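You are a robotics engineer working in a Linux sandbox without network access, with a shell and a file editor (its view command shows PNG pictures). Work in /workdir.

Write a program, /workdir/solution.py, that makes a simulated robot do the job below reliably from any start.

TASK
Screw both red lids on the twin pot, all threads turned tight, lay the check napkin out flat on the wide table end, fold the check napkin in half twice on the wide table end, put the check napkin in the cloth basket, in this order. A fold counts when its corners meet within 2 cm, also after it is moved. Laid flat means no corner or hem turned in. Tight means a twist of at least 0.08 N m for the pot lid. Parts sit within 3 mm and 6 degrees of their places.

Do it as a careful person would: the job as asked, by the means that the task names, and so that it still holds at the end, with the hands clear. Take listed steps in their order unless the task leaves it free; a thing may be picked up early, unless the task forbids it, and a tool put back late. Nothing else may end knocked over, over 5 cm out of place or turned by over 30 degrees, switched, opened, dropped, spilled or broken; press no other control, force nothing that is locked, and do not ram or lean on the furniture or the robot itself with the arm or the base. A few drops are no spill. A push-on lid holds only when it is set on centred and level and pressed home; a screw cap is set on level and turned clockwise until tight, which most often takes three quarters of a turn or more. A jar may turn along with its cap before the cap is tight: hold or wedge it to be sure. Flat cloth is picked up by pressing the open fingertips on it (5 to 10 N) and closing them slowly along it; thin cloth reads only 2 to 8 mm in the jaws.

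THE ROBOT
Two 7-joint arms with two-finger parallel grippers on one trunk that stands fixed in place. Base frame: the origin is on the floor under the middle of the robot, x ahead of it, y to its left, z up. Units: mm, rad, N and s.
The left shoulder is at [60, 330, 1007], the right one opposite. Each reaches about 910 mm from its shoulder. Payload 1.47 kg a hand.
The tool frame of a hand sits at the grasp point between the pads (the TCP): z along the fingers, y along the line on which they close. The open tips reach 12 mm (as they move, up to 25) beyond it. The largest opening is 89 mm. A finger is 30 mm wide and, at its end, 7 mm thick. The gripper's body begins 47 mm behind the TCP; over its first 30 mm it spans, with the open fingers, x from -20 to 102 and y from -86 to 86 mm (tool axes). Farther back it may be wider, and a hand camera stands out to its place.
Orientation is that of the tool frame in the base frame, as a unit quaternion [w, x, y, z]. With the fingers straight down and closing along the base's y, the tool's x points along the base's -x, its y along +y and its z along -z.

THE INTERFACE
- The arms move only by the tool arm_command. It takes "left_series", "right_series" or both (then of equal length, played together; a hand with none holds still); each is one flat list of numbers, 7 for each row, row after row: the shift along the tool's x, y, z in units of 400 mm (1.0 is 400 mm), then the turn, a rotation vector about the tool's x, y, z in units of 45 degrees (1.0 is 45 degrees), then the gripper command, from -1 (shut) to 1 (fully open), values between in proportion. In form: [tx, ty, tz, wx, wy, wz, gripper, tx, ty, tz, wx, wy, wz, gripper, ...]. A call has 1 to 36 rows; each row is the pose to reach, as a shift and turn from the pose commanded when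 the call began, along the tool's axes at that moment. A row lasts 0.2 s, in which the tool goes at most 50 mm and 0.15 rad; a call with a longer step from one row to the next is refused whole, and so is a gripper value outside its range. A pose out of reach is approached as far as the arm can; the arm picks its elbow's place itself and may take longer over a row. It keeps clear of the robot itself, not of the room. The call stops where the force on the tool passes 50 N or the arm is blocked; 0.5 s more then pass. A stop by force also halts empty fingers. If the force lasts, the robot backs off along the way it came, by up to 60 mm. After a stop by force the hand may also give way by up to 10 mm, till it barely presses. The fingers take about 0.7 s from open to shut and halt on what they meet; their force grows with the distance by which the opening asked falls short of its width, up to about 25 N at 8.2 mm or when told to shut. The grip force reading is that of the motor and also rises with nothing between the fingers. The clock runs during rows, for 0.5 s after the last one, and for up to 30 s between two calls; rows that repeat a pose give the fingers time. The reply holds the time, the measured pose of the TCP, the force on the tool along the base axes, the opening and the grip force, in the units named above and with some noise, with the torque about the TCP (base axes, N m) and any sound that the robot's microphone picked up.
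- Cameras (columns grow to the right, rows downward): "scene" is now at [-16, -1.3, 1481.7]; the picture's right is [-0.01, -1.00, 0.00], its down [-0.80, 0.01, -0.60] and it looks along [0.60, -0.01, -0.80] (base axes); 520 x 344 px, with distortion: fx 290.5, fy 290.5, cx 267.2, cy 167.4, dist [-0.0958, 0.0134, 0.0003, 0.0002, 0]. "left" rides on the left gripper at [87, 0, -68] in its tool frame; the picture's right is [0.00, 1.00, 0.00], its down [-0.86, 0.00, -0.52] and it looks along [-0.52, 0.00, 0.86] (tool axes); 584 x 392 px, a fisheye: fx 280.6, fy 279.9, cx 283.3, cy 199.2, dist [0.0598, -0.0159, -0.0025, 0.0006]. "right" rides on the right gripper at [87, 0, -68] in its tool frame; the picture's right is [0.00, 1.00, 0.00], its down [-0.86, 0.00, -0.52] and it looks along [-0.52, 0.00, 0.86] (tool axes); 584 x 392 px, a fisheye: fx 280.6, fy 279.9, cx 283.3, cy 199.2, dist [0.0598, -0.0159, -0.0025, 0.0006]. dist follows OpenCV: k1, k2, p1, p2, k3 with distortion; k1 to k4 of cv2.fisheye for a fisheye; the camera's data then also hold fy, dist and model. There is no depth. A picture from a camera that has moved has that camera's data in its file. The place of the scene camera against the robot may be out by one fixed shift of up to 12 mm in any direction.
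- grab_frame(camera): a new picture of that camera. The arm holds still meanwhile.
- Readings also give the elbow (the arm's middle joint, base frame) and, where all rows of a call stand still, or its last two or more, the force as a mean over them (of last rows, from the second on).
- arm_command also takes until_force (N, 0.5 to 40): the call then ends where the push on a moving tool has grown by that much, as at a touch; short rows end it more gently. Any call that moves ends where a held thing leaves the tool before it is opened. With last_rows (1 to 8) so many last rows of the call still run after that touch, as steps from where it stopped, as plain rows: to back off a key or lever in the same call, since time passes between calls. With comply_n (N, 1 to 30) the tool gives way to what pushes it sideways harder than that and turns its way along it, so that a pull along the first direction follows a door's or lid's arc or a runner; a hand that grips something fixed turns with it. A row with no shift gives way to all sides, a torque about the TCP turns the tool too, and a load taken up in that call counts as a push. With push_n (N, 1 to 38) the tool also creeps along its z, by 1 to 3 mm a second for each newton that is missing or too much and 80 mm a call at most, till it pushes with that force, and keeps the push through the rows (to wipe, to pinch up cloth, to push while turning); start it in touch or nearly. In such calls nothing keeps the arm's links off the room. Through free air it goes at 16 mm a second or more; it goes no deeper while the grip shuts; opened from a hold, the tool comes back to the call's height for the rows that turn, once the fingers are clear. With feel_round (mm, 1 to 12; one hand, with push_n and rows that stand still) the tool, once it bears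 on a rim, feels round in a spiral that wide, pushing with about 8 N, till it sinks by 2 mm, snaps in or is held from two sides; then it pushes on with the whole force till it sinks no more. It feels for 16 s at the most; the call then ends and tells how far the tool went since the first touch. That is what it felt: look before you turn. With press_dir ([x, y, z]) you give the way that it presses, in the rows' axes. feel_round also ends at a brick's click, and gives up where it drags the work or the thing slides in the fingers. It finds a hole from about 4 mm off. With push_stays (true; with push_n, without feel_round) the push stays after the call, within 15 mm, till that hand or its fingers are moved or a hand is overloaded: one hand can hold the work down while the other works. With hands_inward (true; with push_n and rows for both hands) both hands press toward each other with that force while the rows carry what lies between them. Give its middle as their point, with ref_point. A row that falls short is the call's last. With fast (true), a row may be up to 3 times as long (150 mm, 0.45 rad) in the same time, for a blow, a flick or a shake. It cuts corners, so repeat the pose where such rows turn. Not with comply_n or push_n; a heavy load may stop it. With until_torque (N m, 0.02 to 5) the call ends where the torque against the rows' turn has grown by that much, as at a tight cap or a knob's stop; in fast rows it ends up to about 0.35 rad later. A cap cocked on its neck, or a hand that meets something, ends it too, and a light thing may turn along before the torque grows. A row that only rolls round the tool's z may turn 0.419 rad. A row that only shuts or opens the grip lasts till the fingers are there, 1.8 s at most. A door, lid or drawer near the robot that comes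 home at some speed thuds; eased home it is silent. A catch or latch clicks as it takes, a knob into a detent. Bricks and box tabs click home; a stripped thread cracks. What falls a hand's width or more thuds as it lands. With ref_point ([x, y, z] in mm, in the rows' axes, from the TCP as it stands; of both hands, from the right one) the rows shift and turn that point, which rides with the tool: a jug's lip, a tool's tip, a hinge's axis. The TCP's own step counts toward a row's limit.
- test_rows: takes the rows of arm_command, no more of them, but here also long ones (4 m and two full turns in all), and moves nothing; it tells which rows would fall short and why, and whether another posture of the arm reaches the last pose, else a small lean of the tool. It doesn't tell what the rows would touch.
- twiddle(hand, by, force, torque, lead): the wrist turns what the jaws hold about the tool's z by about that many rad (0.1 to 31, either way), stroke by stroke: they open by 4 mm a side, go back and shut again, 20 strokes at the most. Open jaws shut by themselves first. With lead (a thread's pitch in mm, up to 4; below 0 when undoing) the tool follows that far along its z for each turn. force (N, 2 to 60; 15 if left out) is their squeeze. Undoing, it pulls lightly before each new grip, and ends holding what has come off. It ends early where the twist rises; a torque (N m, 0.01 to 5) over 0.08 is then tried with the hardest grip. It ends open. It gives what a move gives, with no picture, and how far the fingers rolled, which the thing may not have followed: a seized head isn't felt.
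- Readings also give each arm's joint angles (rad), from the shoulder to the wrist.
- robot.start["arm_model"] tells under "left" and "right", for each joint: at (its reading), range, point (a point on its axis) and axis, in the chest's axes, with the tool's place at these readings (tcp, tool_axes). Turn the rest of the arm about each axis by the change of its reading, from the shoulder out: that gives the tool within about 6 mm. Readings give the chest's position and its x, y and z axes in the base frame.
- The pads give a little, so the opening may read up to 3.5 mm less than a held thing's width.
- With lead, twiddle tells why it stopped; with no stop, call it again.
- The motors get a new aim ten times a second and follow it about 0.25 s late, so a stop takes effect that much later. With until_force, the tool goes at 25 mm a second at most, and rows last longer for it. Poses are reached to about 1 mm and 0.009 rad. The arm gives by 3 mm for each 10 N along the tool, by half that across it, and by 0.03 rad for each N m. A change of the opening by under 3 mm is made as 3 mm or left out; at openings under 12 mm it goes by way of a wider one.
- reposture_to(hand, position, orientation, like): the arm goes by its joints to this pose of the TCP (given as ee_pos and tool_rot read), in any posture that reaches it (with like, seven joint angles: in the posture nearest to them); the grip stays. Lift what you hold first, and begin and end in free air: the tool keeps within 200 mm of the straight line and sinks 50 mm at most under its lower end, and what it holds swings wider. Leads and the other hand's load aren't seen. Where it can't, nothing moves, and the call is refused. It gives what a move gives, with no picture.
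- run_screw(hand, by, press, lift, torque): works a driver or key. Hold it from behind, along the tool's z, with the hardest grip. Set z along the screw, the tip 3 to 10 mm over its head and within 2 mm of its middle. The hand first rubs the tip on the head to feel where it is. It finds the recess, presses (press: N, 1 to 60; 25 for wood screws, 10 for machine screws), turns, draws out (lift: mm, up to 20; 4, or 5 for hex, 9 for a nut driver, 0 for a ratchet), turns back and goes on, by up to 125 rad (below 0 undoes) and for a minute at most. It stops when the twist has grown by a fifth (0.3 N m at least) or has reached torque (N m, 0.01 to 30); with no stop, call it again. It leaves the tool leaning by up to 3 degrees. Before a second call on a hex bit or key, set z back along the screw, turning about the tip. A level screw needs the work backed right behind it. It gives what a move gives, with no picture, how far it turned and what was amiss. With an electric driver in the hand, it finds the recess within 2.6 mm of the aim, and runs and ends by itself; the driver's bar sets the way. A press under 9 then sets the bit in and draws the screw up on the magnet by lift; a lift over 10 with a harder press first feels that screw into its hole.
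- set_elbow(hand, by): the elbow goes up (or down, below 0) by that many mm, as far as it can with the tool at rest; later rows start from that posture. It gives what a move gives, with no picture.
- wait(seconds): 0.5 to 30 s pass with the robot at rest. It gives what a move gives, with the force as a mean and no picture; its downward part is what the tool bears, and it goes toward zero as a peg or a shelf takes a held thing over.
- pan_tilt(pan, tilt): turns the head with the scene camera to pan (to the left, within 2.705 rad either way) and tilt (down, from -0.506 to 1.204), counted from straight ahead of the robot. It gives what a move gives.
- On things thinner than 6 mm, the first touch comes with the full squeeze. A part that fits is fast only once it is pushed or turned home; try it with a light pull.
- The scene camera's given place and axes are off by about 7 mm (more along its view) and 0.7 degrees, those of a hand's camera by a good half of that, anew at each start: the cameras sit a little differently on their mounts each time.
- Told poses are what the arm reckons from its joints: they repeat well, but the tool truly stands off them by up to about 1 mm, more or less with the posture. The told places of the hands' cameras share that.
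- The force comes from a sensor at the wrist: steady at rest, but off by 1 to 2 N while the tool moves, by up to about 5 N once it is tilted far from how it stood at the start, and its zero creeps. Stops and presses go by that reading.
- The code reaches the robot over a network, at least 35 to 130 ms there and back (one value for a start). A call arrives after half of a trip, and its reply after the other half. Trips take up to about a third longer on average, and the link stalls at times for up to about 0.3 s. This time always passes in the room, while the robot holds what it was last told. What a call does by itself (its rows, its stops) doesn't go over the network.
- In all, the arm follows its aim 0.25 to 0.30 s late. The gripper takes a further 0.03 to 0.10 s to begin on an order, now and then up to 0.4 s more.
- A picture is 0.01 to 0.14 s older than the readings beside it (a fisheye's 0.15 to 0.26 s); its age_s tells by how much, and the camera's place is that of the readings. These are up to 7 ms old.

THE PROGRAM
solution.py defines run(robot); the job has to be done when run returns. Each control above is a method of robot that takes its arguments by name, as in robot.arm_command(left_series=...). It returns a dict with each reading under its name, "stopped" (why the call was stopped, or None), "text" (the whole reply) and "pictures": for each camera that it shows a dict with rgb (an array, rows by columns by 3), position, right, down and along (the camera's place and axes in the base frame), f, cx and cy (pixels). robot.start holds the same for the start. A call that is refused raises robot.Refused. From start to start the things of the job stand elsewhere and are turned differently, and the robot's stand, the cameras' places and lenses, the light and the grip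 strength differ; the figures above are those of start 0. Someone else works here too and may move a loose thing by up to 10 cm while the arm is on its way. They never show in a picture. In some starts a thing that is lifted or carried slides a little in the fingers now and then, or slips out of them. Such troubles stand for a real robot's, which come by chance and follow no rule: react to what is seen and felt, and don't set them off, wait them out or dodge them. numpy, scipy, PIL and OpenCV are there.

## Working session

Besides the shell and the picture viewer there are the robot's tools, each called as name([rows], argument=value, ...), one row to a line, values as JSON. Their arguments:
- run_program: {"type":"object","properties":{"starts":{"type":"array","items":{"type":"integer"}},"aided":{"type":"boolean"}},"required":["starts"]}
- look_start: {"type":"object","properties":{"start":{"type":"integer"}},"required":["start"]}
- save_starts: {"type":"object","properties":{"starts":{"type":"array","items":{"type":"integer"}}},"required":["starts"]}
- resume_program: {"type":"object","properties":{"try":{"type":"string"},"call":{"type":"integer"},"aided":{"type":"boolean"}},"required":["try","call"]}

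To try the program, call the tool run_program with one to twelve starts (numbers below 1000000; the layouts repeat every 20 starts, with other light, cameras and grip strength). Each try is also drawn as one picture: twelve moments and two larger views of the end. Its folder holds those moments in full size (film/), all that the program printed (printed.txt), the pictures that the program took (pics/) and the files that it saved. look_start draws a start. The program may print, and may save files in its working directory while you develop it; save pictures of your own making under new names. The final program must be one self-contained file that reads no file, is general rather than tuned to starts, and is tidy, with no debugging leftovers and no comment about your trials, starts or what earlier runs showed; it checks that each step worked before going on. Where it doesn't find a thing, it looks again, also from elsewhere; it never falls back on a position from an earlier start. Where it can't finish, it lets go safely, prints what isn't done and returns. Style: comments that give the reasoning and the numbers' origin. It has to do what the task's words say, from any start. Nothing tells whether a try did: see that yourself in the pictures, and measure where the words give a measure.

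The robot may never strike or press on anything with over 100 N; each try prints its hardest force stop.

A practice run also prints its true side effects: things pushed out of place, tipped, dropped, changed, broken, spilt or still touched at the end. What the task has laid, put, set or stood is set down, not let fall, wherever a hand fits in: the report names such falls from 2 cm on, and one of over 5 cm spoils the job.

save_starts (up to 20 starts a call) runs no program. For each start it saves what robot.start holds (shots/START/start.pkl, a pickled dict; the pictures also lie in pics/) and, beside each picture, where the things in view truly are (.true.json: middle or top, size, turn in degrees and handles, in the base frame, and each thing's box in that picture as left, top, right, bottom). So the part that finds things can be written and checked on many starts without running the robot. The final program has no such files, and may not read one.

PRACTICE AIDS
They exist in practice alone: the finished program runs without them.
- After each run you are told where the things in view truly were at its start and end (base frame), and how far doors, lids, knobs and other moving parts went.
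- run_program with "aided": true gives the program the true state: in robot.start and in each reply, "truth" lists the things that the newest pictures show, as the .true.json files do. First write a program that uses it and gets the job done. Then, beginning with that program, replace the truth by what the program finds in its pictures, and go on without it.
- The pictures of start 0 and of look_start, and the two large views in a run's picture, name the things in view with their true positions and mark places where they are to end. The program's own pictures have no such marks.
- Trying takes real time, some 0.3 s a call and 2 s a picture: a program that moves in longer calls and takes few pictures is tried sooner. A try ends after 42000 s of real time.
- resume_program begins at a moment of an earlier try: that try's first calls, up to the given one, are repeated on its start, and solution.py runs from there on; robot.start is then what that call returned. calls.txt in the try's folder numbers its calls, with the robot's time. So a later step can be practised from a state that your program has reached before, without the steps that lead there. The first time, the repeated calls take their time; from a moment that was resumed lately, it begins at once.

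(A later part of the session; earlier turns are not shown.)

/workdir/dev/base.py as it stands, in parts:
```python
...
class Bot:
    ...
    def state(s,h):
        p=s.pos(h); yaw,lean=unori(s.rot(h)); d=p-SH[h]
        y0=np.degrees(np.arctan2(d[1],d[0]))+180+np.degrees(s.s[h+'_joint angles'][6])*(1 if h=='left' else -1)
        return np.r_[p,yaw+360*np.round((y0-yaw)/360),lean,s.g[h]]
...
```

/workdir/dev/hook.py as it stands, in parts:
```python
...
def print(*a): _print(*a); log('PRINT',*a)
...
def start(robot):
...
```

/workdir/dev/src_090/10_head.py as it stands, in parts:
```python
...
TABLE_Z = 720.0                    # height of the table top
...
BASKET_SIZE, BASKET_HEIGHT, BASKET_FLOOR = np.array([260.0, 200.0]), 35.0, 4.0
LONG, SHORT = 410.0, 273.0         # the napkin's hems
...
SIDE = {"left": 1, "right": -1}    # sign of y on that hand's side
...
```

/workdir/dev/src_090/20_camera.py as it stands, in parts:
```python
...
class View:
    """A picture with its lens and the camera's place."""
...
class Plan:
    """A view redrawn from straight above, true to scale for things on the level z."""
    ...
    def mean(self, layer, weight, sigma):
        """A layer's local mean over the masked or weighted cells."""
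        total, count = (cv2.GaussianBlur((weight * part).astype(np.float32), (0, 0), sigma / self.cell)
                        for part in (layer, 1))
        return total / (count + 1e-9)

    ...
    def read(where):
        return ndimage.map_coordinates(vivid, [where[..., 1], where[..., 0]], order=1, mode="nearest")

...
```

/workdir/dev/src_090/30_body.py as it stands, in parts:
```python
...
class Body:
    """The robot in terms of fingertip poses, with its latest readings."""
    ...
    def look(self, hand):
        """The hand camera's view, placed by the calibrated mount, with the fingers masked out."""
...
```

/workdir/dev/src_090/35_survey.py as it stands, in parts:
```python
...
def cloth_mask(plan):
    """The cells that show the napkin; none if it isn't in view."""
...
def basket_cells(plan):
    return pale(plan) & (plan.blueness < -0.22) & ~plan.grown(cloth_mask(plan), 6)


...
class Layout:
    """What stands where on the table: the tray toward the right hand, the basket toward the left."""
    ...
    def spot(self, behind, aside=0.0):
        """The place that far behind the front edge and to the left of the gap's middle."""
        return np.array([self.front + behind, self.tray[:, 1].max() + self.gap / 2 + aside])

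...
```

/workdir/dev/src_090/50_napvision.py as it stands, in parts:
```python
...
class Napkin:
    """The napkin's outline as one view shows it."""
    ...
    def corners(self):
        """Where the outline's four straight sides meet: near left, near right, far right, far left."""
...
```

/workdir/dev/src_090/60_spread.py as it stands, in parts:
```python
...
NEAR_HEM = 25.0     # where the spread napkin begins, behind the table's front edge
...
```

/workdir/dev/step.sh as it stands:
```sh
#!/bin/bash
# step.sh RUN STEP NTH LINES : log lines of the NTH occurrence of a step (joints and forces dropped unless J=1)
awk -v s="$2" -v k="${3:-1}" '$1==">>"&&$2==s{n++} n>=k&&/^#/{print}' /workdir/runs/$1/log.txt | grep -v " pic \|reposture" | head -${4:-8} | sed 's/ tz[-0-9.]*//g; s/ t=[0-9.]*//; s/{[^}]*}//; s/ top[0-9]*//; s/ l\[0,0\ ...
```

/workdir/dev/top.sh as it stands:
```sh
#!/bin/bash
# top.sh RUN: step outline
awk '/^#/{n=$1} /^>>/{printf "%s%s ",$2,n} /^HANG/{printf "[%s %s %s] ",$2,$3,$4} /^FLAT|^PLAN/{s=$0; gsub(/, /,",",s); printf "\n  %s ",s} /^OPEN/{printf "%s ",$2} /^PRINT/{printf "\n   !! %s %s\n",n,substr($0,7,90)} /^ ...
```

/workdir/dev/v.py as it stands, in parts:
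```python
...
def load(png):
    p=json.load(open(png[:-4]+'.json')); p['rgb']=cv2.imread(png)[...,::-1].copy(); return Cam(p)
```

```bash
cd /workdir; python3 - <<'P'
import pickle
for s in (86,93,96,81,91,82):
    d=pickle.load(open(f'runs/090_start{s}/state.pkl','rb'))
    import numpy as np
    f,t,b,p=d['L']; t=np.array(t); b=np.array(b)
    print(s,f,'tray',t.min(0),t.max(0),'basket',b.min(0),b.max(0),p)
P
grep -A2 "take_crest" runs/090_start86/log.txt | head -5 | cut -c1-250; grep MEAS runs/090_start{86,93}/log.txt; J=1 F=1 dev/step.sh 090_start81 fold_crosswise 1 8
```

```text
86 430.0 tray [ 464.3 -485.2] [ 693.5 -311.4] basket [463.2 168.6] [688.5 436. ] [[638.7, -365.0], [628.0, -446.0]]
93 328.0 tray [ 372.1 -413.6] [ 589.8 -239.7] basket [368.9 236.3] [576.2 495.5] [[538.0, -280.6], [540.9, -362.4]]
96 330.0 tray [ 366.3 -288.3] [ 587.8 -110.6] basket [337.8 369.4] [546.8 628.2] [[535.1, -148.9], [540.5, -230.2]]
81 530.0 tray [ 572.3 -502.4] [ 791.9 -338.2] basket [563.8 137.8] [771.1 398.8] [[739.6, -377.5], [737.0, -459.4]]
91 428.0 tray [ 474.2 -381.7] [ 699.6 -207.7] basket [491.1 264.3] [696.7 524. ] [[639.9, -239.2], [642.6, -321.1]]
82 330.0 tray [ 385.7 -339.9] [ 603.3 -173.7] basket [367.  298.3] [605.3 575.6] [[547.3, -195.3], [538.7, -276.7]]
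>> take_crest
PRINT napkin: no room or reach for a pinch
>> put_down
runs/090_start86/log.txt:MEAS [[459, 141], [458, -274], [597, -274], [598, 146]] [414.8, 138.6, 420.7, 139.3] strip 1.6 packet 419.5
runs/090_start86/log.txt:MEAS [[460, 101], [436, -97], [593, -76], [600, 152]] [199.7, 158.8, 228.3, 148.9] strip 46.4 packet 44.8
runs/090_start86/log.txt:MEAS [[467, 162], [451, -258], [588, -261], [604, 159]] [420.1, 137.7, 420.6, 137.0] strip 5.8 packet 419.1
runs/090_start86/log.txt:MEAS [[466, 136], [470, -74], [610, -72], [605, 141]] [210.4, 139.8, 212.6, 139.8] strip 4.6 packet 3.7
runs/090_start93/log.txt:MEAS [[356, 217], [353, -202], [491, -202], [496, 217]] [419.4, 138.8, 419.6, 139.6] strip 6.2 packet 417.2
runs/090_start93/log.txt:MEAS [[359, 201], [366, -12], [507, -4], [499, 210]] [213.0, 141.0, 214.6, 139.5] strip 6.7 packet 8.1
runs/090_start93/log.txt:MEAS [[355, 198], [358, -219], [495, -219], [492, 204]] [416.8, 137.0, 422.4, 137.7] strip 1.6 packet 422.8
runs/090_start93/log.txt:MEAS [[355, 173], [305, -5], [491, -19], [493, 229]] [185.1, 185.6, 248.1, 148.8] strip 110.1 packet 99.3
#177 R[688,-85,48] y178 l[15,-1] op33.6 F[0.0,-0.4,0.5] j=[0.7,0.8,-0.4,1.6,0.3,0.6,0.3] L[570,-84,54] y-2 l[29,-1] op31.7 F[-0.6,-1.9,-1.2] j=[0.3,0.7,0.5,1.8,-1.2,0.7,-1.6] | [[698,117,721],[686,-297,721],[688,-293,724],[701,120,722]] o0.51
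#180 R[689,-85,49] y178 l[15,-1] op33.6 F[-0.3,0.0,0.3] j=[0.8,0.8,-0.4,1.6,0.3,0.6,0.3] L[572,-82,52] y-2 l[29,-1] op31.7 F[-0.5,-1.9,-1.0] j=[0.3,0.7,0.5,1.8,-1.2,0.7,-1.6] 
#181 R[687.9,-84.7,8.5] y178 l[15,-1] op33.6 F[0.3,-0.4,-0.1] j=[0.7,0.9,-0.4,1.6,0.3,0.5,0.3] L[572.0,-82.5,12.4] y-2 l[29,-2] op31.7 F[-0.5,-2.0,-1.4] j=[0.3,0.8,0.5,1.7,-1.3,0.6,-1.5] 
#182 R[697.4,-83.3,5.5] y178 l[16,0] e9.1 op3.1 F[-0.7,-0.8,13.0] j=[0.7,0.9,-0.4,1.6,0.3,0.5,0.3] L[581.1,-82.5,7.0] y-2 l[29,-1] e10.7 op1.9 F[-4.0,1.7,12.3] j=[0.4,0.8,0.4,1.7,-1.3,0.6,-1.5] | [[701,106,721],[702,-279,721],[703,-275,724],[705,106,722]] o0.4
#183 R[693.2,-84.9,6.4] y178 l[15,0] e13.3 op2.9 F[0.1,0.0,0.5] j=[0.7,0.9,-0.4,1.6,0.3,0.5,0.3] L[580.0,-81.9,11.1] y-2 l[29,-1] e9.4 op1.9 F[-0.6,-1.7,-1.1] j=[0.3,0.8,0.5,1.7,-1.3,0.6,-1.5] | [[701,106,721],[700,-278,721],[701,-274,724],[705,106,722]] o0.47
#184 R[689,-173,223] y178 l[15,-1] e23.4 op2.9 F[-0.1,-0.1,0.2] j=[0.7,0.4,-0.5,1.6,0.2,0.9,0.2] L[572,-158,220] y-2 l[29,-1] e36.1 op1.9 F[-0.4,-1.9,-1.3] j=[0.4,0.7,0.6,1.4,-0.9,1.0,-1.9] the arm fell short ['left hand out of reach, approached as far as the 
#185 L[600,-133,222] y-2 l[29,-1] e209.7 op1.9 F[4.3,-2.2,-1.6] j=[0.4,0.6,0.6,1.4,-0.9,1.0,-1.9] R[722,-139,220] y178 l[15,-1] e206.0 op1.9 F[-4.8,0.1,0.3] j=[0.5,0.6,-0.3,1.3,0.1,1.0,0.3] the arm fell short ['left hand out of reach, approached as far as the 
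#186 L[639,-98,22] y-2 l[30,-1] op1.9 F[5.7,-2.4,-0.8] j=[0.7,0.9,0.0,1.5,-0.7,0.5,-1.9] R[762,-104,21] y178 l[15,-1] op1.9 F[-6.3,0.7,2.8] j=[0.4,1.0,-0.1,1.2,0.0,0.7,0.4] | [[756,-88,721],[758,-90,720],[766,-114,720],[767,-83,720]] o0.13
```

```bash
cd /workdir; cat dev/v.py dev/base.py 2>/dev/null | head -60; ls runs/090_start96 | grep -E "v(19|20|30)"; ls runs/090_start96/pics | tail -5
```

```text
exec(open('/workdir/dev/base.py').read())
import json
def load(png):
    p=json.load(open(png[:-4]+'.json')); p['rgb']=cv2.imread(png)[...,::-1].copy(); return Cam(p)
import numpy as np, cv2, pickle
from scipy.spatial.transform import Rotation as Rot
np.set_printoptions(suppress=True, linewidth=200, precision=1)
HANDS=("left","right")
LOG=[]
def log(*a):
    if not LOG: LOG.append(open('log.txt','w'))
    print(*a,file=LOG[0],flush=True)
def q2R(q): return Rot.from_quat([q[1],q[2],q[3],q[0]]).as_matrix()
def R2q(R):
    x,y,z,w=Rot.from_matrix(R).as_quat(); return [float(w),float(x),float(y),float(z)]
DOWN=np.diag([-1.,1.,-1.])
def Rz(a): return Rot.from_rotvec([0,0,a]).as_matrix()
SH={'left':np.array([60.,330,1007]),'right':np.array([60.,-330,1007])}
def ori(yaw,lean=(0,0)):
    """yaw deg about z; lean: horizontal vector (deg) toward which the fingers point"""
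    return Rot.from_rotvec(np.radians([lean[1],-lean[0],0])).as_matrix()@Rz(np.radians(yaw))@DOWN
def unori(R):
    z=R[:,2]; n=np.hypot(z[0],z[1]); t=np.degrees(np.arctan2(n,-z[2])); lean=z[:2]/max(n,1e-9)*t
    M=Rot.from_rotvec(np.radians([-lean[1],lean[0],0])).as_matrix()@R@DOWN
    return np.degrees(np.arctan2(M[1,0],M[0,0])),lean
def reach(h,p,lean):
    z=ori(0,lean)[:,2]; v=np.array(p)-247*z-SH[h]; a=v@z
    return np.hypot(a,np.linalg.norm(v-a*z)-76)
class Cam:
    def __init__(s,p):
        s.p=p; s.rgb=p.get('rgb'); s.pos=np.array(p['position'],float)
        s.R=np.array([p['right'],p['down'],p['along']],float)
        s.f=np.array([p['f'],p.get('fy',p['f'])]); s.c=np.array([p['cx'],p['cy']]); s.k=np.array(p['dist'],float); s.fish=p['model']=='fisheye'
    def project(s,P):
        Q=(np.asarray(P,float)-s.pos)@s.R.T
        x,y,z=Q[...,0],Q[...,1],Q[...,2]; k=s.k
        if s.fish:
            r=np.hypot(x,y)+1e-9; t=np.arctan2(r,z); t2=t*t
            g=t*(1+t2*(k[0]+t2*(k[1]+t2*(k[2]+t2*k[3]))))/r
            u,v=x*g,y*g
        else:
            z=np.maximum(z,1e-3); x=x/z;y=y/z;r2=np.minimum(x*x+y*y,3); g=1+r2*(k[0]+r2*(k[1]+r2*k[4]))
            u=x*g+2*k[2]*x*y+k[3]*(r2+2*x*x); v=y*g+k[2]*(r2+2*y*y)+2*k[3]*x*y
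        return np.stack([u,v],-1)*s.f+s.c
    def rays(s,uv):
        uv=np.asarray(uv,float); sh=uv.shape[:-1]
        K=np.array([[s.f[0],0,s.c[0]],[0,s.f[1],s.c[1]],[0,0,1]])
        fn=cv2.fisheye.undistortPoints if s.fish else cv2.undistortPoints
        n=fn(uv.reshape(-1,1,2),K,s.k).reshape(-1,2)
        d=np.c_[n,np.ones(len(n))]@s.R
        return (d/np.linalg.norm(d,axis=1,keepdims=True)).reshape(sh+(3,))
    def on_plane(s,uv,z):
        d=s.rays(uv); return s.pos+d*((z-s.pos[2])/d[...,2:3])
    def ortho(s,x0,x1,y0,y1,z,res=1.):
        """picture with x up, y left"""
        X,Y=np.meshgrid(np.arange(x1,x0,-res),np.arange(y1,y0,-res),indexing='ij')
        uv=s.project(np.stack([X,Y,np.full_like(X,z)],-1)).astype(np.float32)
        return cv2.remap(s.rgb,uv[...,0],uv[...,1],cv2.INTER_CUBIC)
class Bot:
    def __init__(s,robot):
v195_left.pkl
v198_left.pkl
v200_left.pkl
v205_right.pkl
v207_right.pkl
v304_left.pkl
v307_left.pkl
v309_left.pkl
353_left.png
356_left.json
356_left.png
358_left.json
358_left.png
```

```bash
cd /workdir; cat dev/sv2.py | head -30; cat > dev/lib.py <<'P'
import glob,pickle,re,sys
for _f in sorted(glob.glob('/workdir/src/*.py')): exec(compile(open(_f).read(),_f,'exec'))
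np.set_printoptions(suppress=True, linewidth=220, precision=1)
class FakeRobot:
    def __init__(s,d): s.d=d; s.start=dict(d['readings'],pictures={})
    def grab_frame(s,camera): return {'pictures':{camera:s.d['pic']}}
def loadview(f):
    d=pickle.load(open(f,'rb'))
    if d['camera']=='scene': return View(d['pic']),d
    b=Body(FakeRobot(d)); b.mount=dict(d['mount']); b.mount_fit={h:1 for h in SIDE}
    return b.look(d['camera']),d
def loadlayout(run):
    L=Layout(); s=pickle.load(open(f'{run}/state.pkl','rb'))['L']; L.front=s[0]; L.tray=np.array(s[1]); L.basket=np.array(s[2]); L.pot=list(np.array(s[3])); return L
def img(plan,*masks):
    im=plan.rgb.clip(0,255).astype(np.uint8).copy()
    for m,c in zip(masks,[(0,0,255),(0,255,0),(255,0,255)]):
        cv2.drawContours(im,cv2.findContours(m.astype(np.uint8),cv2.RETR_LIST,cv2.CHAIN_APPROX_NONE)[0],-1,c,1)
    return im[::-1,::-1]
def save(name,ims):
    h=max(i.shape[0] for i in ims)
    cv2.imwrite(name,np.hstack([np.pad(i,((0,h-i.shape[0]),(0,4),(0,0))) for i in ims])[...,::-1])
P
python3 - <<'P'
exec(open('/workdir/dev/lib.py').read())
v,d=loadview('runs/090_start96/v200_left.pkl'); L=loadlayout('runs/090_start96')
plan=Plan(v,L.basket.mean(0),(190,250),TABLE_Z+BASKET_HEIGHT)
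tan=basket_cells(plan)&(plan.xy[...,0]>L.front-10)
print([ (t['name'],t['centre'],t.get('size'),t.get('yaw')) for t in d['readings']['truth']])
save('/tmp/a.png',[v.rgb,img(plan,tan,cloth_mask(plan))])
P
```

```text
import sys
exec(open('/workdir/dev/t.py').read())
# sv2.py cols scale halfx halfy files: plan views of the napkin with true corners
ims=[]
for f in sys.argv[5:]:
    v=view_of(f); t=tr(v,'check napkin'); sc=float(sys.argv[2])
    c=np.array(t[0]['own_corners']) if t else []; p=Plan(v,t[0]['centre'] if t else v.place,(float(sys.argv[3]),float(sys.argv[4])),723,1/sc); im=np.ascontiguousarray(show(p,None,c,1))
    for k,q in enumerate(c): cv2.putText(im,str(k),tuple((np.array(im.shape[1::-1])-p.index(q[:2])[::-1]+3).astype(int).tolist()),0,0.45,(255,255,0))
    cv2.putText(im,f[14:21],(3,12),0,0.4,(255,255,0)); ims.append(im)
grid(ims,int(sys.argv[1]))Traceback (most recent call last):
  File "<stdin>", line 5, in <module>
KeyError: 'centre'
```

View /tmp/a.png

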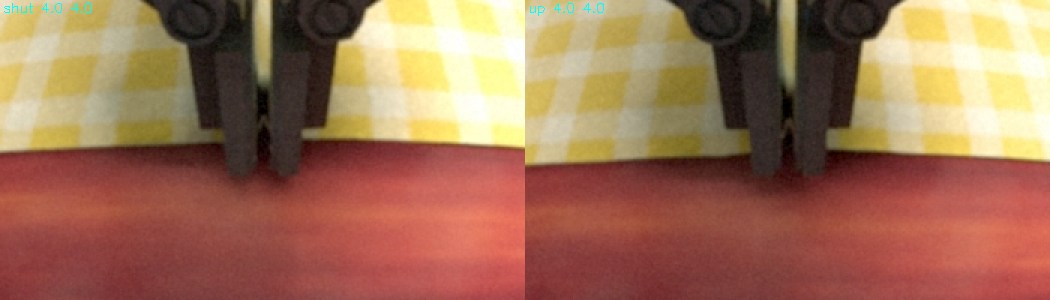

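```bash
cd /workdir; python3 - <<'P'
exec(open('/workdir/dev/lib.py').read())
v,d=loadview('runs/090_start96/v200_left.pkl'); L=loadlayout('runs/090_start96')
plan=Plan(v,L.basket.mean(0),(190,250),TABLE_Z+BASKET_HEIGHT)
tan=basket_cells(plan)&(plan.xy[...,0]>L.front-10)
print([ t for t in d['readings']['truth'] if 'basket' in t['name']])
save('/tmp/a.png',[v.rgb,img(plan,tan,cloth_mask(plan))])
P
```

```text
[{'name': 'cloth basket', 'top': [443.0, 497.0, 724.0], 'size': [252.0, 192.0], 'yaw': -91.0}, {'name': 'cloth basket', 'centre': [443.0, 497.0, 737.0], 'size': [260.0, 200.0, 35.0], 'yaw': -91.0, 'tilt': 0, 'foot_top_z': [720.0, 755.0]}]
```

View /tmp/a.png

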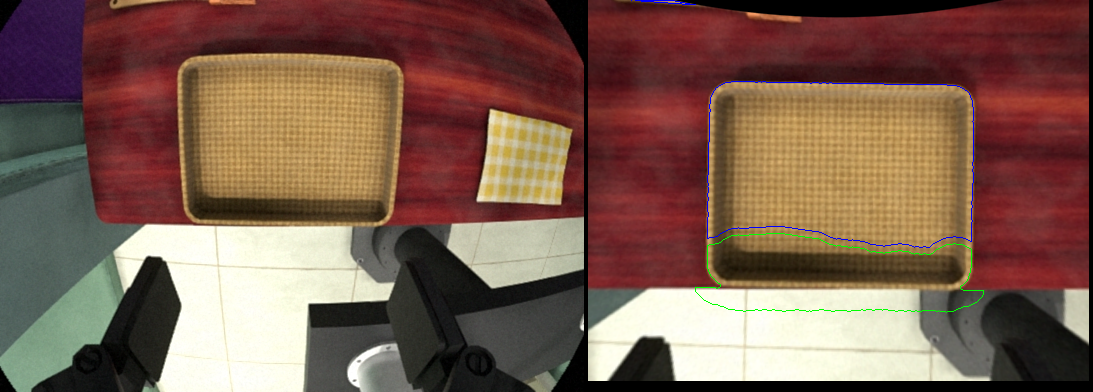

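```bash
cd /workdir; dev/top.sh 090_start82 | tail -12; grep -B8 "^MEAS.*342" runs/090_start82/log.txt | grep pic; dev/top.sh 090_start91;  dev/top.sh 090_start99
```

```text
  {[405,275,414,274] gaps [2,1,7,10] area 1.006 skew -14} smooth#274 
  FLAT blunt [15,11,12,15] skew -13 [404,275,413,273] c0:in-1z1 c1:in5z8 c2:in-0z1 c3:in2z1 off[-7. -4.] tskew -5 iron#279 iron#284 
  FLAT blunt [15,9,11,12] skew -10 [406,274,413,272] c0:in-3z1 c1:in3z5 c2:in-1z1 c3:in1z1 off[-5. -4.] tskew -3 iron#293 
  FLAT blunt [11,11,11,16] skew -10 [407,273,414,272] c0:in-3z1 c1:in3z6 c2:in-1z1 c3:in2z1 off[-5. -3.] tskew -3 iron#302 
  FLAT blunt [15,11,12,16] skew -10 [407,273,415,271] c0:in-4z1 c1:in2z7 c2:in-1z1 c3:in3z1 off[-5. -3.] tskew -3 fold_lengthwise#311 
  M [341.8,142.7,444.8,170.0] T [[502,253,723],[488,-163,721],[491,-162,725],[502,252,723]] top 734.0 0.5 
   !! #327 napkin: after the first fold the corners lie some 116 mm apart
put_down#327 
   !! #330 not done: folding the napkin into the basket (no round came out right)

   !! #331 real 3575


  {[164,152,222,194] gaps [6,0,19,40] area 0.308 skew -41} make_room#65 
  {[165,151,221,194] gaps [7,0,18,39] area 0.309 skew -40} LONG#78 catch#84 [453 l:c0@25 r:c2@24] swap#95 [375 l:c0@20 r:c1@25] True  
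  {[193,318,550,172] gaps [0,0,131,16] area 0.589 skew 117} draw_out#114 
   !! #116 napkin: a finger landed on something
put_down#116 
  {[192,318,554,174] gaps [0,0,131,19] area 0.584 skew 113} LONG#121 catch#127 [478 l:c0@27 r:c2@25] swap#138 [373 l:c3@42 r:c2@25] True  
  {[408,211,408,219] gaps [0,0,3,7] area 0.788 skew -14} draw_out#159 
  {[411,272,414,274] gaps [5,2,3,6] area 1.011 skew -17} smooth#165 
  FLAT blunt [14,11,18,16] skew -17 [411,272,415,273] c3:in6z10 c2:in1z3 c1:in1z1 c0:in3z1 off[ 1. -2.] tskew -19 iron#169 iron#174 
  FLAT blunt [24,11,15,11] skew 37 [333,283,465,289] c3:in-11z9 c2:in-40z2 c1:in19z1 c0:in18z1 off[1. 2.] tskew 3 iron#184 
   !! #184 napkin: no room to press a corner
put_down#184 
  {[414,272,415,273] gaps [3,1,1,5] area 1.015 skew 2} LONG#189 catch#196 [471 l:c3@26 r:c1@24] swap#207 [371 l:c3@27 r:c2@23] True  
  {[396,223,410,209] gaps [0,0,32,10] area 0.771 skew 7} draw_out#226 
  {[405,267,409,273] gaps [1,2,29,7] area 0.983 skew 15} NEAR#232 [380 l:c3@19 r:c2@25]  
  {[406,217,414,217] gaps [0,0,30,7] area 0.791 skew 10} draw_out#244 
  {[410,269,412,277] gaps [4,2,29,6] area 1.0 skew 12} LONG#250 catch#256 [476 l:c0@34 r:c2@24] swap#267 [348 l:c3@23 r:c2@23] True  
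  {[388,219,414,221] gaps [0,0,8,12] area 0.784 skew -16} draw_out#287 
  {[400,272,413,275] gaps [4,1,6,6] area 0.998 skew -7} smooth#293 
  FLAT blunt [16,9,14,11] skew -8 [401,272,413,274] c3:in5z11 c2:in0z5 c1:in3z1 c0:in-1z3 off[-0. -4.] tskew -18 iron#298 iron#303 
  FLAT blunt [25,11,12,12] skew -4 [410,273,413,275] c3:in9z6 c2:in-0z4 c1:in3z1 c0:in-1z3 off[ 1. -5.] tskew -19 iron#312 
  FLAT blunt [24,11,12,12] skew -1 [413,275,413,275] c3:in9z6 c2:in1z4 c1:in3z1 c0:in-1z3 off[ 1. -4.] tskew -14 iron#321 
  FLAT blunt [24,11,11,11] skew 2 [414,276,414,275] c3:in10z6 c2:in1z4 c1:in3z1 c0:in-0z3 off[ 1. -3.] tskew -11 
   !! #330 napkin: a corner doesn't come to lie flat
put_down#330 
   !! #333 not done: folding the napkin into the basket (no round came out right)

   !! #334 real 3796


  {[164,151,221,195] gaps [8,1,19,39] area 0.309 skew -38} make_room#69 
  {[165,152,222,195] gaps [6,0,19,39] area 0.309 skew -39} LONG#71 catch#77 [426 l:c0@34 r:c2@25] catch#89 [480 l:c0@34 r:c2@35] swap#100 [373 l:c3@21 r:c2@35] True  
  {[395,223,414,214] gaps [0,0,6,9] area 0.787 skew -30} draw_out#119 
  {[403,268,414,275] gaps [3,2,2,7] area 0.995 skew -20} smooth#125 
  FLAT blunt [16,9,11,11] skew -18 [402,268,414,273] c3:in6z10 c2:in1z13 c1:in-1z1 c0:in1z2 off[-1. -2.] tskew -21 iron#129 iron#134 
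  FLAT blunt [22,9,12,11] skew -7 [413,270,416,274] c3:in10z7 c2:in-1z10 c1:in-1z1 c0:in1z3 off[-1. -2.] tskew -16 fold_lengthwise#144 
  M [416.6,137.6,419.2,137.8] strip 3.7 T [[539,183,726],[547,-232,723],[547,-234,722],[529,167,720]] top 732.0 0.52 fold_crosswise#160 
  PLAN {'left': [15.0,0.0],'right': [22.0,0.0]} -65 
  M [213.3,141.7,214.4,135.8] strip 8.0 packet 8.1 T [[546,8,721],[547,-5,723],[548,-7,721],[533,6,726]] top 733.0 0.26 put_in_basket#179 take_crest#181 
  M [214.9,142.9,213.8,141.4] strip 11.3 packet 8.3 T [[583,276,725],[585,277,730],[587,274,728],[574,283,730]] top 737.0 0.26 
   !! #193 done

   !! #194 real 2036
```

```bash
cd /workdir; ls runs/090_start82 | grep "v32"; ls runs/090_start91 | grep -E "v(11|18|32)"; python3 - <<'P'
exec(open('/workdir/dev/lib.py').read())
ims=[]
for r,fs,near in (('82',sorted(glob.glob('runs/090_start82/v32*'))[-2:],(420,50)),('91',sorted(glob.glob('runs/090_start91/v18*'))[:2],(590,30))):
  for f in fs:
    v,d=loadview(f)
    n=Napkin(v,near,(220,330))
    ims.append(cv2.resize(img(n.plan,n.mask),None,fx=.8,fy=.8))
cv2.imwrite('/tmp/a.png',np.vstack([np.hstack(ims[:2]),np.hstack(ims[2:])])[...,::-1])
P
```

```text
v324_left.pkl
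v327_left.pkl
v114_right.pkl
v181_right.pkl
v183_right.pkl
v189_right.pkl
v321_right.pkl
v328_right.pkl
```

View /tmp/a.png

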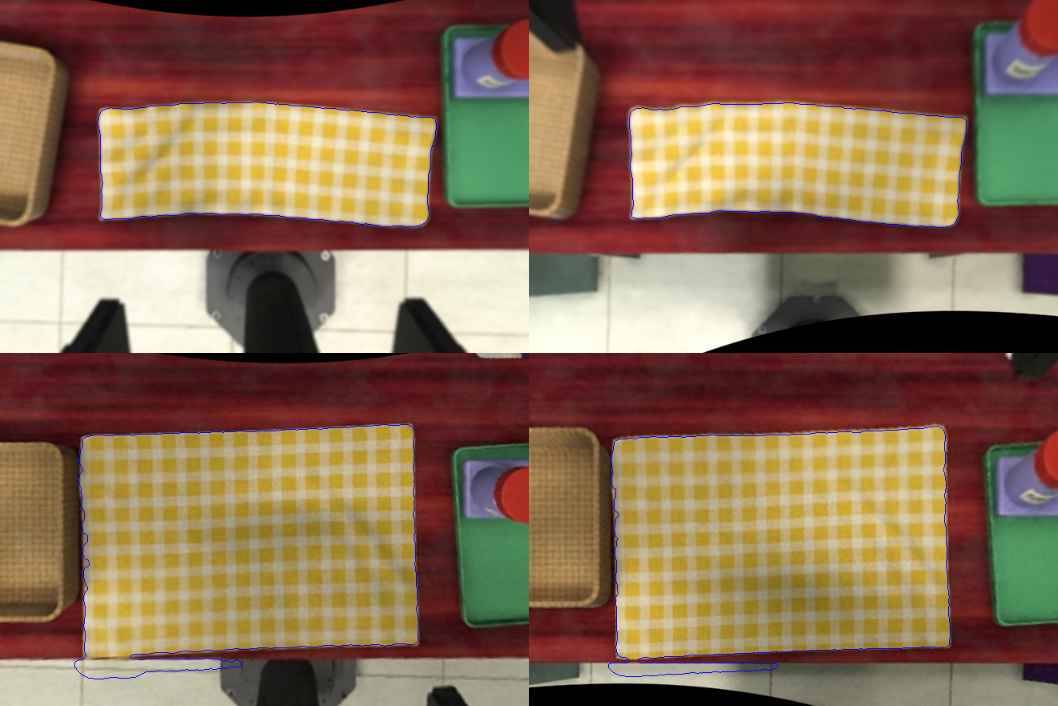

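```bash
cd /workdir; python3 - <<'P'
exec(open('/workdir/dev/lib.py').read())
L=loadlayout('runs/090_start82')
ims=[]
for f in sorted(glob.glob('runs/090_start82/v32*'))[-2:]:
    v,d=loadview(f)
    n=Napkin(v,L.spot(NEAR_HEM+SHORT/4),(220,330)); print(n.corners(),n.area)
    ims.append(img(n.plan,n.mask))
save('/tmp/a.png',ims)
P
dev/step.sh 090_start91 draw_out 2 8; dev/step.sh 090_start91 iron 1 12; grep "^gap" runs/090_start91/log.txt
```

```text
[[ 380.1  253. ]
 [ 357.2 -155.3]
 [ 499.2 -156.2]
 [ 516.2  255.7]] 57800.0
[[ 374.9  120.4]
 [ 355.3 -153.4]
 [ 498.5 -164.6]
 [ 517.5  312.4]] 57017.0
#160 L[630,180,45] y180 op31.6 R[625,-106,45] y180 op31.6 | [[652,238,721],[648,-165,721],[405,-173,677],[410,227,684]] o0.85
#161 L[629.8,181.4,5.3] y180 op31.6 R[624.6,-106.1,5.2] y180 op31.6 
#162 L[703.1,175.8,1.3] y180 op32.1 R[702.9,-119.2,1.5] y180 op32.1 | [[724,232,721],[724,-179,721],[450,-185,723],[455,219,730]] o1.0
#163 L[702,178,48] y180 op31.6 R[702,-120,47] y180 op31.6 | [[723,232,721],[724,-178,721],[450,-185,723],[456,219,730]] o1.0
#164 R[492,29,303] y180 l[20,0] op88.8 L[351,441,240] y180 op88.8 
#166 R[605,1,308] y180 l[7,5] op88.8 L[350,440,240] y180 op88.8 
#168 R[534,35,317] y350 op88.8 L[350,440,240] y180 op88.8 
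#170 L[721,233,49] y270 op0.0 R[468,-166,44] y90 op0.0 
#170 L[721,233,49] y270 op0.0 R[468,-166,44] y90 op0.0 | [[723,232,721],[724,-178,721],[450,-185,723],[456,219,730]] o1.0
#171 L[719.2,232.5,10.6] y270 op0.0 R[468.8,-166.8,5.4] y90 op0.0 
#172 L[710.3,223.6,3.0] y270 op0.0 R[455.2,-180.0,3.8] y90 op0.0 | [[723,232,721],[724,-178,721],[450,-185,722],[456,219,730]] o1.0
#173 L[717.6,227.7,0.7] y270 op0.0 R[456.2,-179.2,0.6] y90 op0.0 | [[730,236,720],[724,-177,721],[451,-184,720],[460,222,730]] o0.99
#174 L[716,229,47] y270 op0.0 R[455,-180,49] y90 op0.0 | [[728,235,721],[724,-176,721],[451,-183,722],[460,222,730]] o0.98
#175 L[470,207,43] y270 op0.0 R[719,-175,50] y270 op0.0 
#176 L[470.5,205.6,4.8] y270 op0.0 R[716.6,-174.1,10.2] y270 op0.0 
#177 L[456.6,219.4,4.0] y270 op0.0 R[709.9,-165.8,3.7] y270 op0.0 | [[724,237,721],[724,-173,721],[451,-182,722],[449,235,727]] o1.0
#178 L[455.5,222.4,0.7] y270 op0.0 R[720.0,-173.7,1.2] y270 op0.0 | [[725,234,721],[734,-182,720],[455,-180,722],[448,239,723]] o1.0
#179 L[454,224,48] y270 op0.0 R[719,-176,47] y270 op0.0 | [[714,244,721],[726,-167,721],[449,-172,722],[446,240,771]] o0.99
#180 R[605,2,307] y180 l[7,5] op88.8 L[349,439,240] y180 op88.3 | [[704,254,721],[721,-157,721],[445,-165,722],[432,246,729]] o1.0
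#182 R[533,34,317] y350 op88.8 L[350,440,240] y180 op88.3 
gap 430 [428.  16.]
gap 476 [428.  30.]
gap 474 [428.  29.]
gap 474 [430.  28.]
gap 472 [428.  28.]
gap 472 [428.  28.]
gap 470 [428.  27.]
gap 474 [428.  28.]
gap 472 [428.  28.]
gap 472 [430.  28.]
gap 474 [428.  29.]
gap 470 [428.  28.]
gap 472 [428.  28.]
```

View /tmp/a.png

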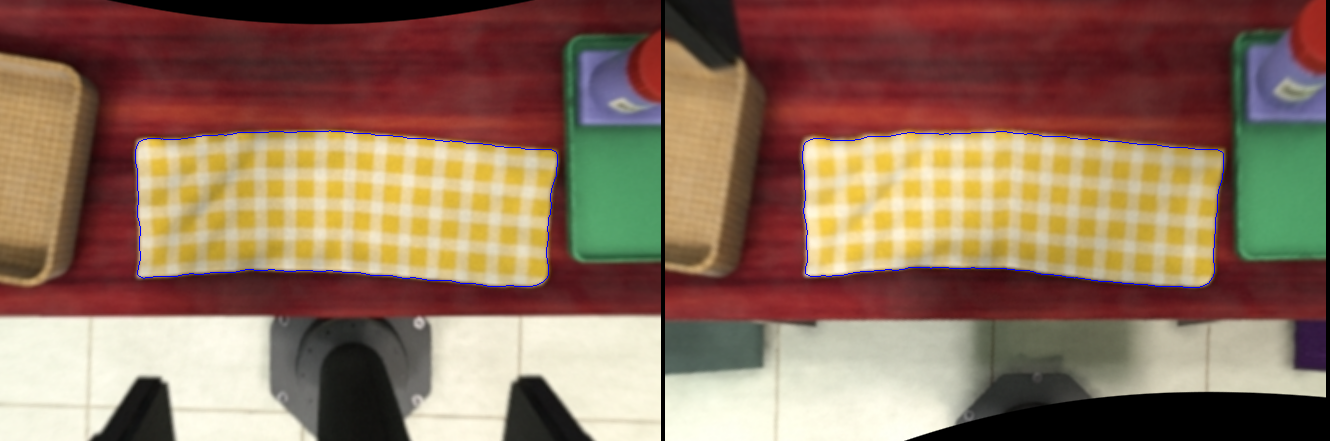

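```bash
cd /workdir; grep "^#184\|^#185" runs/090_start81/log.txt | grep -o "\['left.*'\]" ; J=1 F=1 dev/step.sh 090_start81 fold_crosswise 2 14; ls shots | head -30; python3 - <<'P'
import pickle,glob
s=pickle.load(open(sorted(glob.glob('/workdir/shots/*/start.pkl'))[0],'rb'))
for h in ('left','right'):
    print([j['range'] for j in s['arm_model'][h]['joints']] if 'joints' in s['arm_model'][h] else s['arm_model'][h])
P
```

```text
['left hand out of reach, approached as far as the arm can: row 13 (row 13: the arm would meet the other arm; short by 14.0 mm and 0.0 rad)']
['left hand out of reach, approached as far as the arm can: row 2 (row 2: the arm would meet the other arm; short by 13.0 mm and 0.0 rad)']
#294 R[690,-90,49] y180 l[15,-1] op32.4 F[-0.2,-0.5,0.7] j=[0.4,0.7,0.0,1.6,-0.2,0.6,0.5] L[570,-92,54] y-1 l[29,-1] op31.9 F[-0.5,-1.9,-1.4] j=[1.1,0.7,-0.4,1.8,-0.4,0.4,-2.0] | [[694,118,721],[693,-294,721],[692,-299,725],[697,115,722]] o0.51
#297 R[689,-92,48] y180 l[15,0] op32.4 F[-0.3,-0.2,0.8] j=[0.4,0.7,0.0,1.6,-0.2,0.6,0.5] L[573,-89,53] y-0 l[29,0] op31.9 F[-0.5,-1.7,-1.5] j=[1.1,0.7,-0.4,1.8,-0.4,0.4,-2.0] 
#298 R[690.4,-92.2,10.1] y180 l[15,0] op32.4 F[-0.3,-0.2,0.7] j=[0.4,0.8,0.0,1.6,-0.2,0.5,0.6] L[572.9,-90.3,12.8] y-1 l[29,-1] op31.9 F[-0.5,-1.7,-1.5] j=[1.1,0.8,-0.4,1.8,-0.4,0.3,-1.9] 
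#299 R[697.3,-90.6,5.2] y179 l[15,0] e9.1 op1.9 F[-1.5,-0.4,13.2] j=[0.4,0.8,0.0,1.6,-0.2,0.5,0.6] L[586.2,-92.7,7.6] y0 l[29,-1] e14.4 op2.9 F[-2.2,-0.1,14.4] j=[1.0,0.8,-0.3,1.7,-0.4,0.3,-1.9] | [[695,102,721],[703,-281,721],[707,-281,725],[699,98,724]] o0.4
#300 R[693.7,-92.8,7.4] y179 l[15,0] e11.9 op1.9 F[-0.7,-0.4,0.7] j=[0.4,0.8,0.0,1.6,-0.2,0.5,0.6] L[583.7,-88.9,7.9] y-0 l[29,0] e13.8 op2.9 F[-0.3,-2.1,-0.6] j=[1.0,0.8,-0.3,1.7,-0.4,0.3,-1.9] | [[696,102,721],[697,-281,721],[701,-282,725],[699,98,724]] o0.4
#301 R[689,-200,221] y180 l[15,0] op1.9 F[-3.6,-0.6,1.0] j=[0.2,0.4,0.0,1.6,-0.1,0.9,0.3] L[573,-198,221] y-1 l[29,0] op2.4 F[2.6,-1.7,-1.7] j=[1.0,0.7,-0.2,1.2,-0.3,0.9,-2.1] | [[617,-174,721],[581,-184,721],[686,-206,745],[692,-187,744]] o0.09
#302 R[692.8,51.4,14.7] y180 l[15,0] op1.9 F[-2.9,-0.5,2.8] j=[0.6,1.0,-0.0,1.1,-0.2,0.8,0.7] L[576.9,51.0,14.5] y-1 l[29,0] op2.9 F[2.3,-1.8,0.1] j=[1.0,0.6,-0.5,2.1,-0.6,0.0,-2.0] | [[593,-130,736],[576,-165,722],[687,-142,721],[689,-130,722]] o0.29
#303 R[693.1,50.7,13.6] y180 l[15,0] op14.9 F[-0.7,-0.3,0.9] j=[0.6,1.0,-0.0,1.1,-0.2,0.8,0.7] L[574.9,52.2,13.2] y-1 l[29,0] op14.9 F[-0.5,-1.8,-1.4] j=[1.0,0.6,-0.5,2.2,-0.6,0.0,-2.0] | [[593,-130,735],[576,-165,723],[687,-142,721],[689,-130,722]] o0.3
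#304 R[686,51,39] y180 l[15,0] op14.9 F[-0.6,-0.5,0.6] j=[0.6,1.0,-0.0,1.2,-0.2,0.8,0.7] L[562,52,36] y-1 l[29,0] op14.9 F[-0.4,-1.9,-1.5] j=[1.0,0.5,-0.5,2.2,-0.6,0.1,-2.0] 
#305 R[693,37,37] y180 l[15,0] op0.0 F[-0.5,-0.4,0.5] j=[0.6,1.0,-0.0,1.2,-0.2,0.8,0.7] L[575,38,36] y-1 l[29,0] op0.0 F[-0.7,-1.6,-1.6] j=[1.0,0.5,-0.5,2.1,-0.6,0.1,-2.0] 
#306 R[692.9,64.4,10.8] y180 l[15,0] op0.0 F[-0.1,-0.7,1.0] j=[0.6,1.1,-0.0,1.1,-0.2,0.8,0.7] L[575.2,66.3,10.1] y-1 l[29,0] op0.0 F[-0.3,-1.8,-1.3] j=[1.0,0.6,-0.5,2.2,-0.6,-0.0,-2.0] | [[594,-130,735],[576,-164,722],[692,-136,721],[689,-130,721]] o0.31
#307 R[694,64,87] y180 l[15,0] op0.0 F[-0.5,-0.5,0.7] j=[0.6,1.0,0.0,1.1,-0.2,0.9,0.7] L[575,66,88] y-1 l[29,0] op0.0 F[-0.4,-1.7,-1.6] j=[0.9,0.4,-0.4,2.2,-0.6,0.2,-2.1] | [[594,-130,735],[576,-165,722],[691,-137,721],[689,-130,721]] o0.31
#308 L[575,197,138] y-1 l[29,0] op0.0 F[-0.3,-1.9,-1.5] j=[0.6,0.1,-0.4,2.4,-0.5,0.2,-2.4] R[693,-66,136] y180 l[15,0] op0.0 F[-0.2,-0.5,0.8] j=[0.4,0.6,0.0,1.5,-0.2,0.8,0.5] 
#309 R[586,-30,267] y180 l[16,0] op88.8 F[-0.2,-0.3,0.6] j=[0.5,0.2,0.0,1.7,-0.2,1.0,0.7] L[350,438,241] y180 op88.8 F[0.2,-0.1,-0.2] j=[-0.1,-0.6,-0.2,2.5,-0.2,1.2,-0.2] 
0
1
10
11
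12
13
14
15
16
17
18
19
2
3
4
5
6
7
8
9
{'at': [0.67509, -0.32882, -0.26965, 2.16875, -0.08971, 1.29102, -2.69758], 'range': [[-3.05433, 3.05433], [-2.02458, 2.05949], [-3.05433, 3.05433], [-0.05236, 3.15905], [-3.05433, 3.05433], [-1.65806, 3.10669], [-3.05433, 3.05433]], 'point': [[60.0, 330.0, 0.0], [60.0, 330.0, 0.0], [-13.9, 389.1, 277.3], [32.3, 370.1, 293.6], [351.8, 225.8, 273.5], [351.8, 225.8, 273.5], [420.5, 193.2, 176.5]], 'axis': [[0.0, 0.0, -1.0], [0.625, 0.7807, 0.0], [0.2521, -0.2018, -0.9464], [0.4055, 0.91, -0.086], [-0.8681, 0.4129, 0.2755], [0.4295, 0.903, 0.0001], [-0.0007, 0.0002, 1.0]], 'slides': [False, False, False, False, False, False, False], 'tcp': [420.6, 193.2, 26.7], 'tool_axes': [[-1.0, 0.0, -0.0007], [0.0, 1.0, -0.0002], [0.0007, -0.0002, -1.0]]}
{'at': [-0.19967, 0.14504, -0.53529, 1.65248, 0.07575, 1.36485, 2.39634], 'range': [[-3.05433, 3.05433], [-2.02458, 2.05949], [-3.05433, 3.05433], [-0.05236, 3.15905], [-3.05433, 3.05433], [-1.65806, 3.10669], [-3.05433, 3.05433]], 'point': [[60.0, -330.0, 0.0], [60.0, -330.0, 0.0], [101.5, -338.4, 289.9], [140.0, -373.5, 283.4], [401.8, -607.5, 288.9], [401.8, -607.5, 288.9], [457.6, -659.0, 191.9]], 'axis': [[0.0, 0.0, 1.0], [0.1984, 0.9801, 0.0], [0.1417, -0.0287, 0.9895], [0.6654, 0.7429, -0.0738], [0.7189, -0.6643, -0.2047], [0.6787, 0.7344, 0.0003], [0.0, 0.0004, -1.0]], 'slides': [False, False, False, False, False, False, False], 'tcp': [457.6, -659.0, 42.1], 'tool_axes': [[-1.0, 0.0007, 0.0], [0.0007, 1.0, 0.0004], [0.0, 0.0004, -1.0]]}
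```

```bash
cd /workdir; for r in runs/090_*; do echo $r | cut -c10-; dev/top.sh ${r#runs/} | grep -E "FLAT|^  M \[[34]" | sed -E 's/iron#[0-9]+/I/g; s/FLAT blunt //; s/fold_[a-z]*#[0-9]*//; s/ top.*//; s/off\[[^]]*\] //; s/\[4[0-9][0-9],2[0-9,]*\] //; s/M \[[0-9.,]*\] //' | cut -c1-130; done
```

```text
start80
  [15,11,9,25] skew 10 c0:in3z1 c1:in4z5 c2:in1z1 c3:in5z1 tskew 17 I I 
  [11,12,12,16] skew 2 c0:in2z1 c1:in2z5 c2:in1z1 c3:in8z3 tskew 11  
  strip 5.2 T [[545,236,721],[539,-179,721],[541,-181,725],[546,227,724]]
start81
  [15,12,12,15] skew 20 c0:in7z1 c1:in-2z6 c2:in3z1 c3:in-0z1 tskew 8 I I 
  [15,11,14,18] skew 11 c0:in6z1 c1:in-2z6 c2:in2z1 c3:in1z1 tskew 2 I 
  [14,11,12,12] skew -6 c0:in4z1 c1:in-2z5 c2:in1z1 c3:in1z1 tskew -12  
  strip 5.9 T [[698,117,721],[686,-297,721],[688,-293,724],[701,120,722]]
  [12,14,11,18] skew 11 c0:in3z2 c1:in2z7 c2:in2z4 c3:in1z1 tskew 9 I I 
  [15,12,12,15] skew 9 c0:in1z1 c1:in-1z6 c2:in1z2 c3:in1z1 tskew 8 I 
  [14,12,11,14] skew 9 c0:in2z1 c1:in-1z6 c2:in1z3 c3:in1z1 tskew 6  
  strip 1.9 T [[694,118,721],[693,-294,721],[692,-299,725],[697,115,722]]
start82
  [12,11,15,16] skew 16 c0:in0z1 c1:in2z7 c2:in-0z1 c3:in0z1 tskew 18 I I 
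  [12,12,11,15] skew 7 c0:in2z1 c1:in1z6 c2:in-2z1 c3:in0z1 tskew 7  
  strip 3.7 T [[498,283,721],[488,-131,721],[489,-136,723],[498,280,722]]
  [15,11,12,15] skew -13 c0:in-1z1 c1:in5z8 c2:in-0z1 c3:in2z1 tskew -5 I I 
  [15,9,11,12] skew -10 c0:in-3z1 c1:in3z5 c2:in-1z1 c3:in1z1 tskew -3 I 
  [11,11,11,16] skew -10 c0:in-3z1 c1:in3z6 c2:in-1z1 c3:in2z1 tskew -3 I 
  [15,11,12,16] skew -10 c0:in-4z1 c1:in2z7 c2:in-1z1 c3:in3z1 tskew -3  
  T [[502,253,723],[488,-163,721],[491,-162,725],[502,252,723]]
start83
  [12,12,11,24] skew 11 c0:in4z1 c1:in2z4 c2:in-0z1 c3:in5z1 tskew 16 I I 
  [12,12,14,19] skew 2 c0:in3z1 c1:in1z4 c2:in-1z1 c3:in3z1 tskew 5  
  strip 4.6 T [[641,252,721],[640,-163,721],[641,-166,721],[643,249,721]]
start86
  [11,12,9,24] skew 7 c0:in1z4 c1:in2z3 c2:in0z1 c3:in9z1 tskew 16 I I 
  [12,11,11,14] skew 6 c0:in2z3 c1:in1z3 c2:in-1z1 c3:in2z1 tskew 7  
  strip 1.6 T [[590,146,722],[594,-268,721],[595,-274,721],[591,141,723]]
  [9,25,11,28] skew 16 c0:in1z6 c1:in6z1 c2:in-0z1 c3:in15z1 tskew 38 I I 
  [9,14,10,14] skew 12 c0:in2z5 c1:in4z1 c2:in-2z1 c3:in8z2 tskew 25 I 
  [9,12,11,16] skew 10 c0:in-0z5 c1:in3z1 c2:in-2z1 c3:in1z2 tskew 17 I 
  [9,12,14,15] skew -2 c0:in0z5 c1:in2z1 c2:in-4z1 c3:in3z2 tskew 7  
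  strip 5.8 T [[600,159,722],[588,-255,721],[589,-258,721],[600,155,725]]
start87
  [14,11,9,24] skew 9 c0:in-0z1 c1:in-0z8 c2:in-2z1 c3:in4z1 tskew 18 I I 
  [9,11,9,16] skew -1 c0:in-1z1 c1:in0z8 c2:in-3z1 c3:in2z1 tskew 7  
  strip 2.3 T [[646,246,721],[643,-171,721],[644,-173,723],[647,242,721]]
start89
  [15,11,9,11] skew 9 c0:in3z1 c1:in0z4 c2:in-1z1 c3:in-0z9 tskew 8 I I 
  [14,11,11,12] skew 7 c0:in2z1 c1:in0z4 c2:in-1z1 c3:in0z9 tskew 7 I 
  [14,11,11,12] skew 7 c0:in3z1 c1:in0z4 c2:in-0z1 c3:in0z9 tskew 6  
  strip 3.0 T [[642,307,721],[644,-107,721],[644,-110,722],[644,303,731]]
  [14,12,9,14] skew 8 c0:in0z1 c1:in2z6 c2:in-1z1 c3:in2z4 tskew 13 I I 
  [15,11,9,14] skew 7 c0:in0z1 c1:in1z5 c2:in-1z1 c3:in2z4 tskew 11  
  strip 8.2 T [[641,311,722],[644,-101,721],[646,-108,721],[643,306,723]]
start91
  [14,11,18,16] skew -17 c3:in6z10 c2:in1z3 c1:in1z1 c0:in3z1 tskew -19 I I 
  [24,11,15,11] skew 37 [333,283,465,289] c3:in-11z9 c2:in-40z2 c1:in19z1 c0:in18z1 tskew 3 I 
  [16,9,14,11] skew -8 c3:in5z11 c2:in0z5 c1:in3z1 c0:in-1z3 tskew -18 I I 
  [25,11,12,12] skew -4 c3:in9z6 c2:in-0z4 c1:in3z1 c0:in-1z3 tskew -19 I 
  [24,11,12,12] skew -1 c3:in9z6 c2:in1z4 c1:in3z1 c0:in-1z3 tskew -14 I 
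  [24,11,11,11] skew 2 c3:in10z6 c2:in1z4 c1:in3z1 c0:in-0z3 tskew -11 
start92
  [9,12,9,26] skew 15 c0:in1z1 c1:in1z6 c2:in-3z3 c3:in10z1 tskew 28 I I 
  [12,12,9,12] skew 1 c0:in-1z2 c1:in-0z6 c2:in-2z3 c3:in11z4 tskew 16  
  strip 4.7 T [[539,265,721],[543,-150,721],[544,-154,725],[539,253,725]]
start93
  [14,11,12,25] skew 16 c0:in3z1 c1:in2z6 c2:in-0z1 c3:in4z1 tskew 19 I I 
  [11,10,14,16] skew 0 c0:in5z1 c1:in1z6 c2:in-0z1 c3:in1z1 tskew -2  
  strip 6.2 T [[491,213,721],[491,-201,721],[491,-202,724],[493,214,721]]
  [14,14,12,9] skew -14 c3:in3z8 c2:in3z1 c1:in-2z1 c0:in-0z1 tskew -12 I I 
  [14,14,11,11] skew -10 c3:in3z7 c2:in3z1 c1:in-1z1 c0:in0z1 tskew -8 I 
  [12,14,14,11] skew -9 c3:in2z7 c2:in2z1 c1:in-2z1 c0:in-0z1 tskew -7  
  strip 1.6 T [[490,202,726],[495,-214,722],[491,-217,721],[490,197,721]]
start96
  [12,11,9,28] skew 13 c0:in3z1 c1:in1z6 c2:in-0z3 c3:in5z1 tskew 18 I I 
  [11,12,9,14] skew 4 c0:in2z1 c1:in1z5 c2:in2z4 c3:in6z4 tskew 8  
  strip 1.8 T [[496,351,721],[490,-64,721],[490,-64,727],[496,343,726]]
  [12,14,11,18] skew 11 c0:in-3z1 c1:in2z1 c2:in-1z1 c3:in2z2 tskew 20 I I 
  [14,12,12,16] skew 6 c0:in-2z1 c1:in0z1 c2:in-1z1 c3:in2z3 tskew 10  
  strip 2.7 T [[500,353,721],[489,-62,721],[489,-67,721],[500,346,725]]
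start99
  [16,9,11,11] skew -18 c3:in6z10 c2:in1z13 c1:in-1z1 c0:in1z2 tskew -21 I I 
  [22,9,12,11] skew -7 c3:in10z7 c2:in-1z10 c1:in-1z1 c0:in1z3 tskew -16  
  strip 3.7 T [[539,183,726],[547,-232,723],[547,-234,722],[529,167,720]]
```

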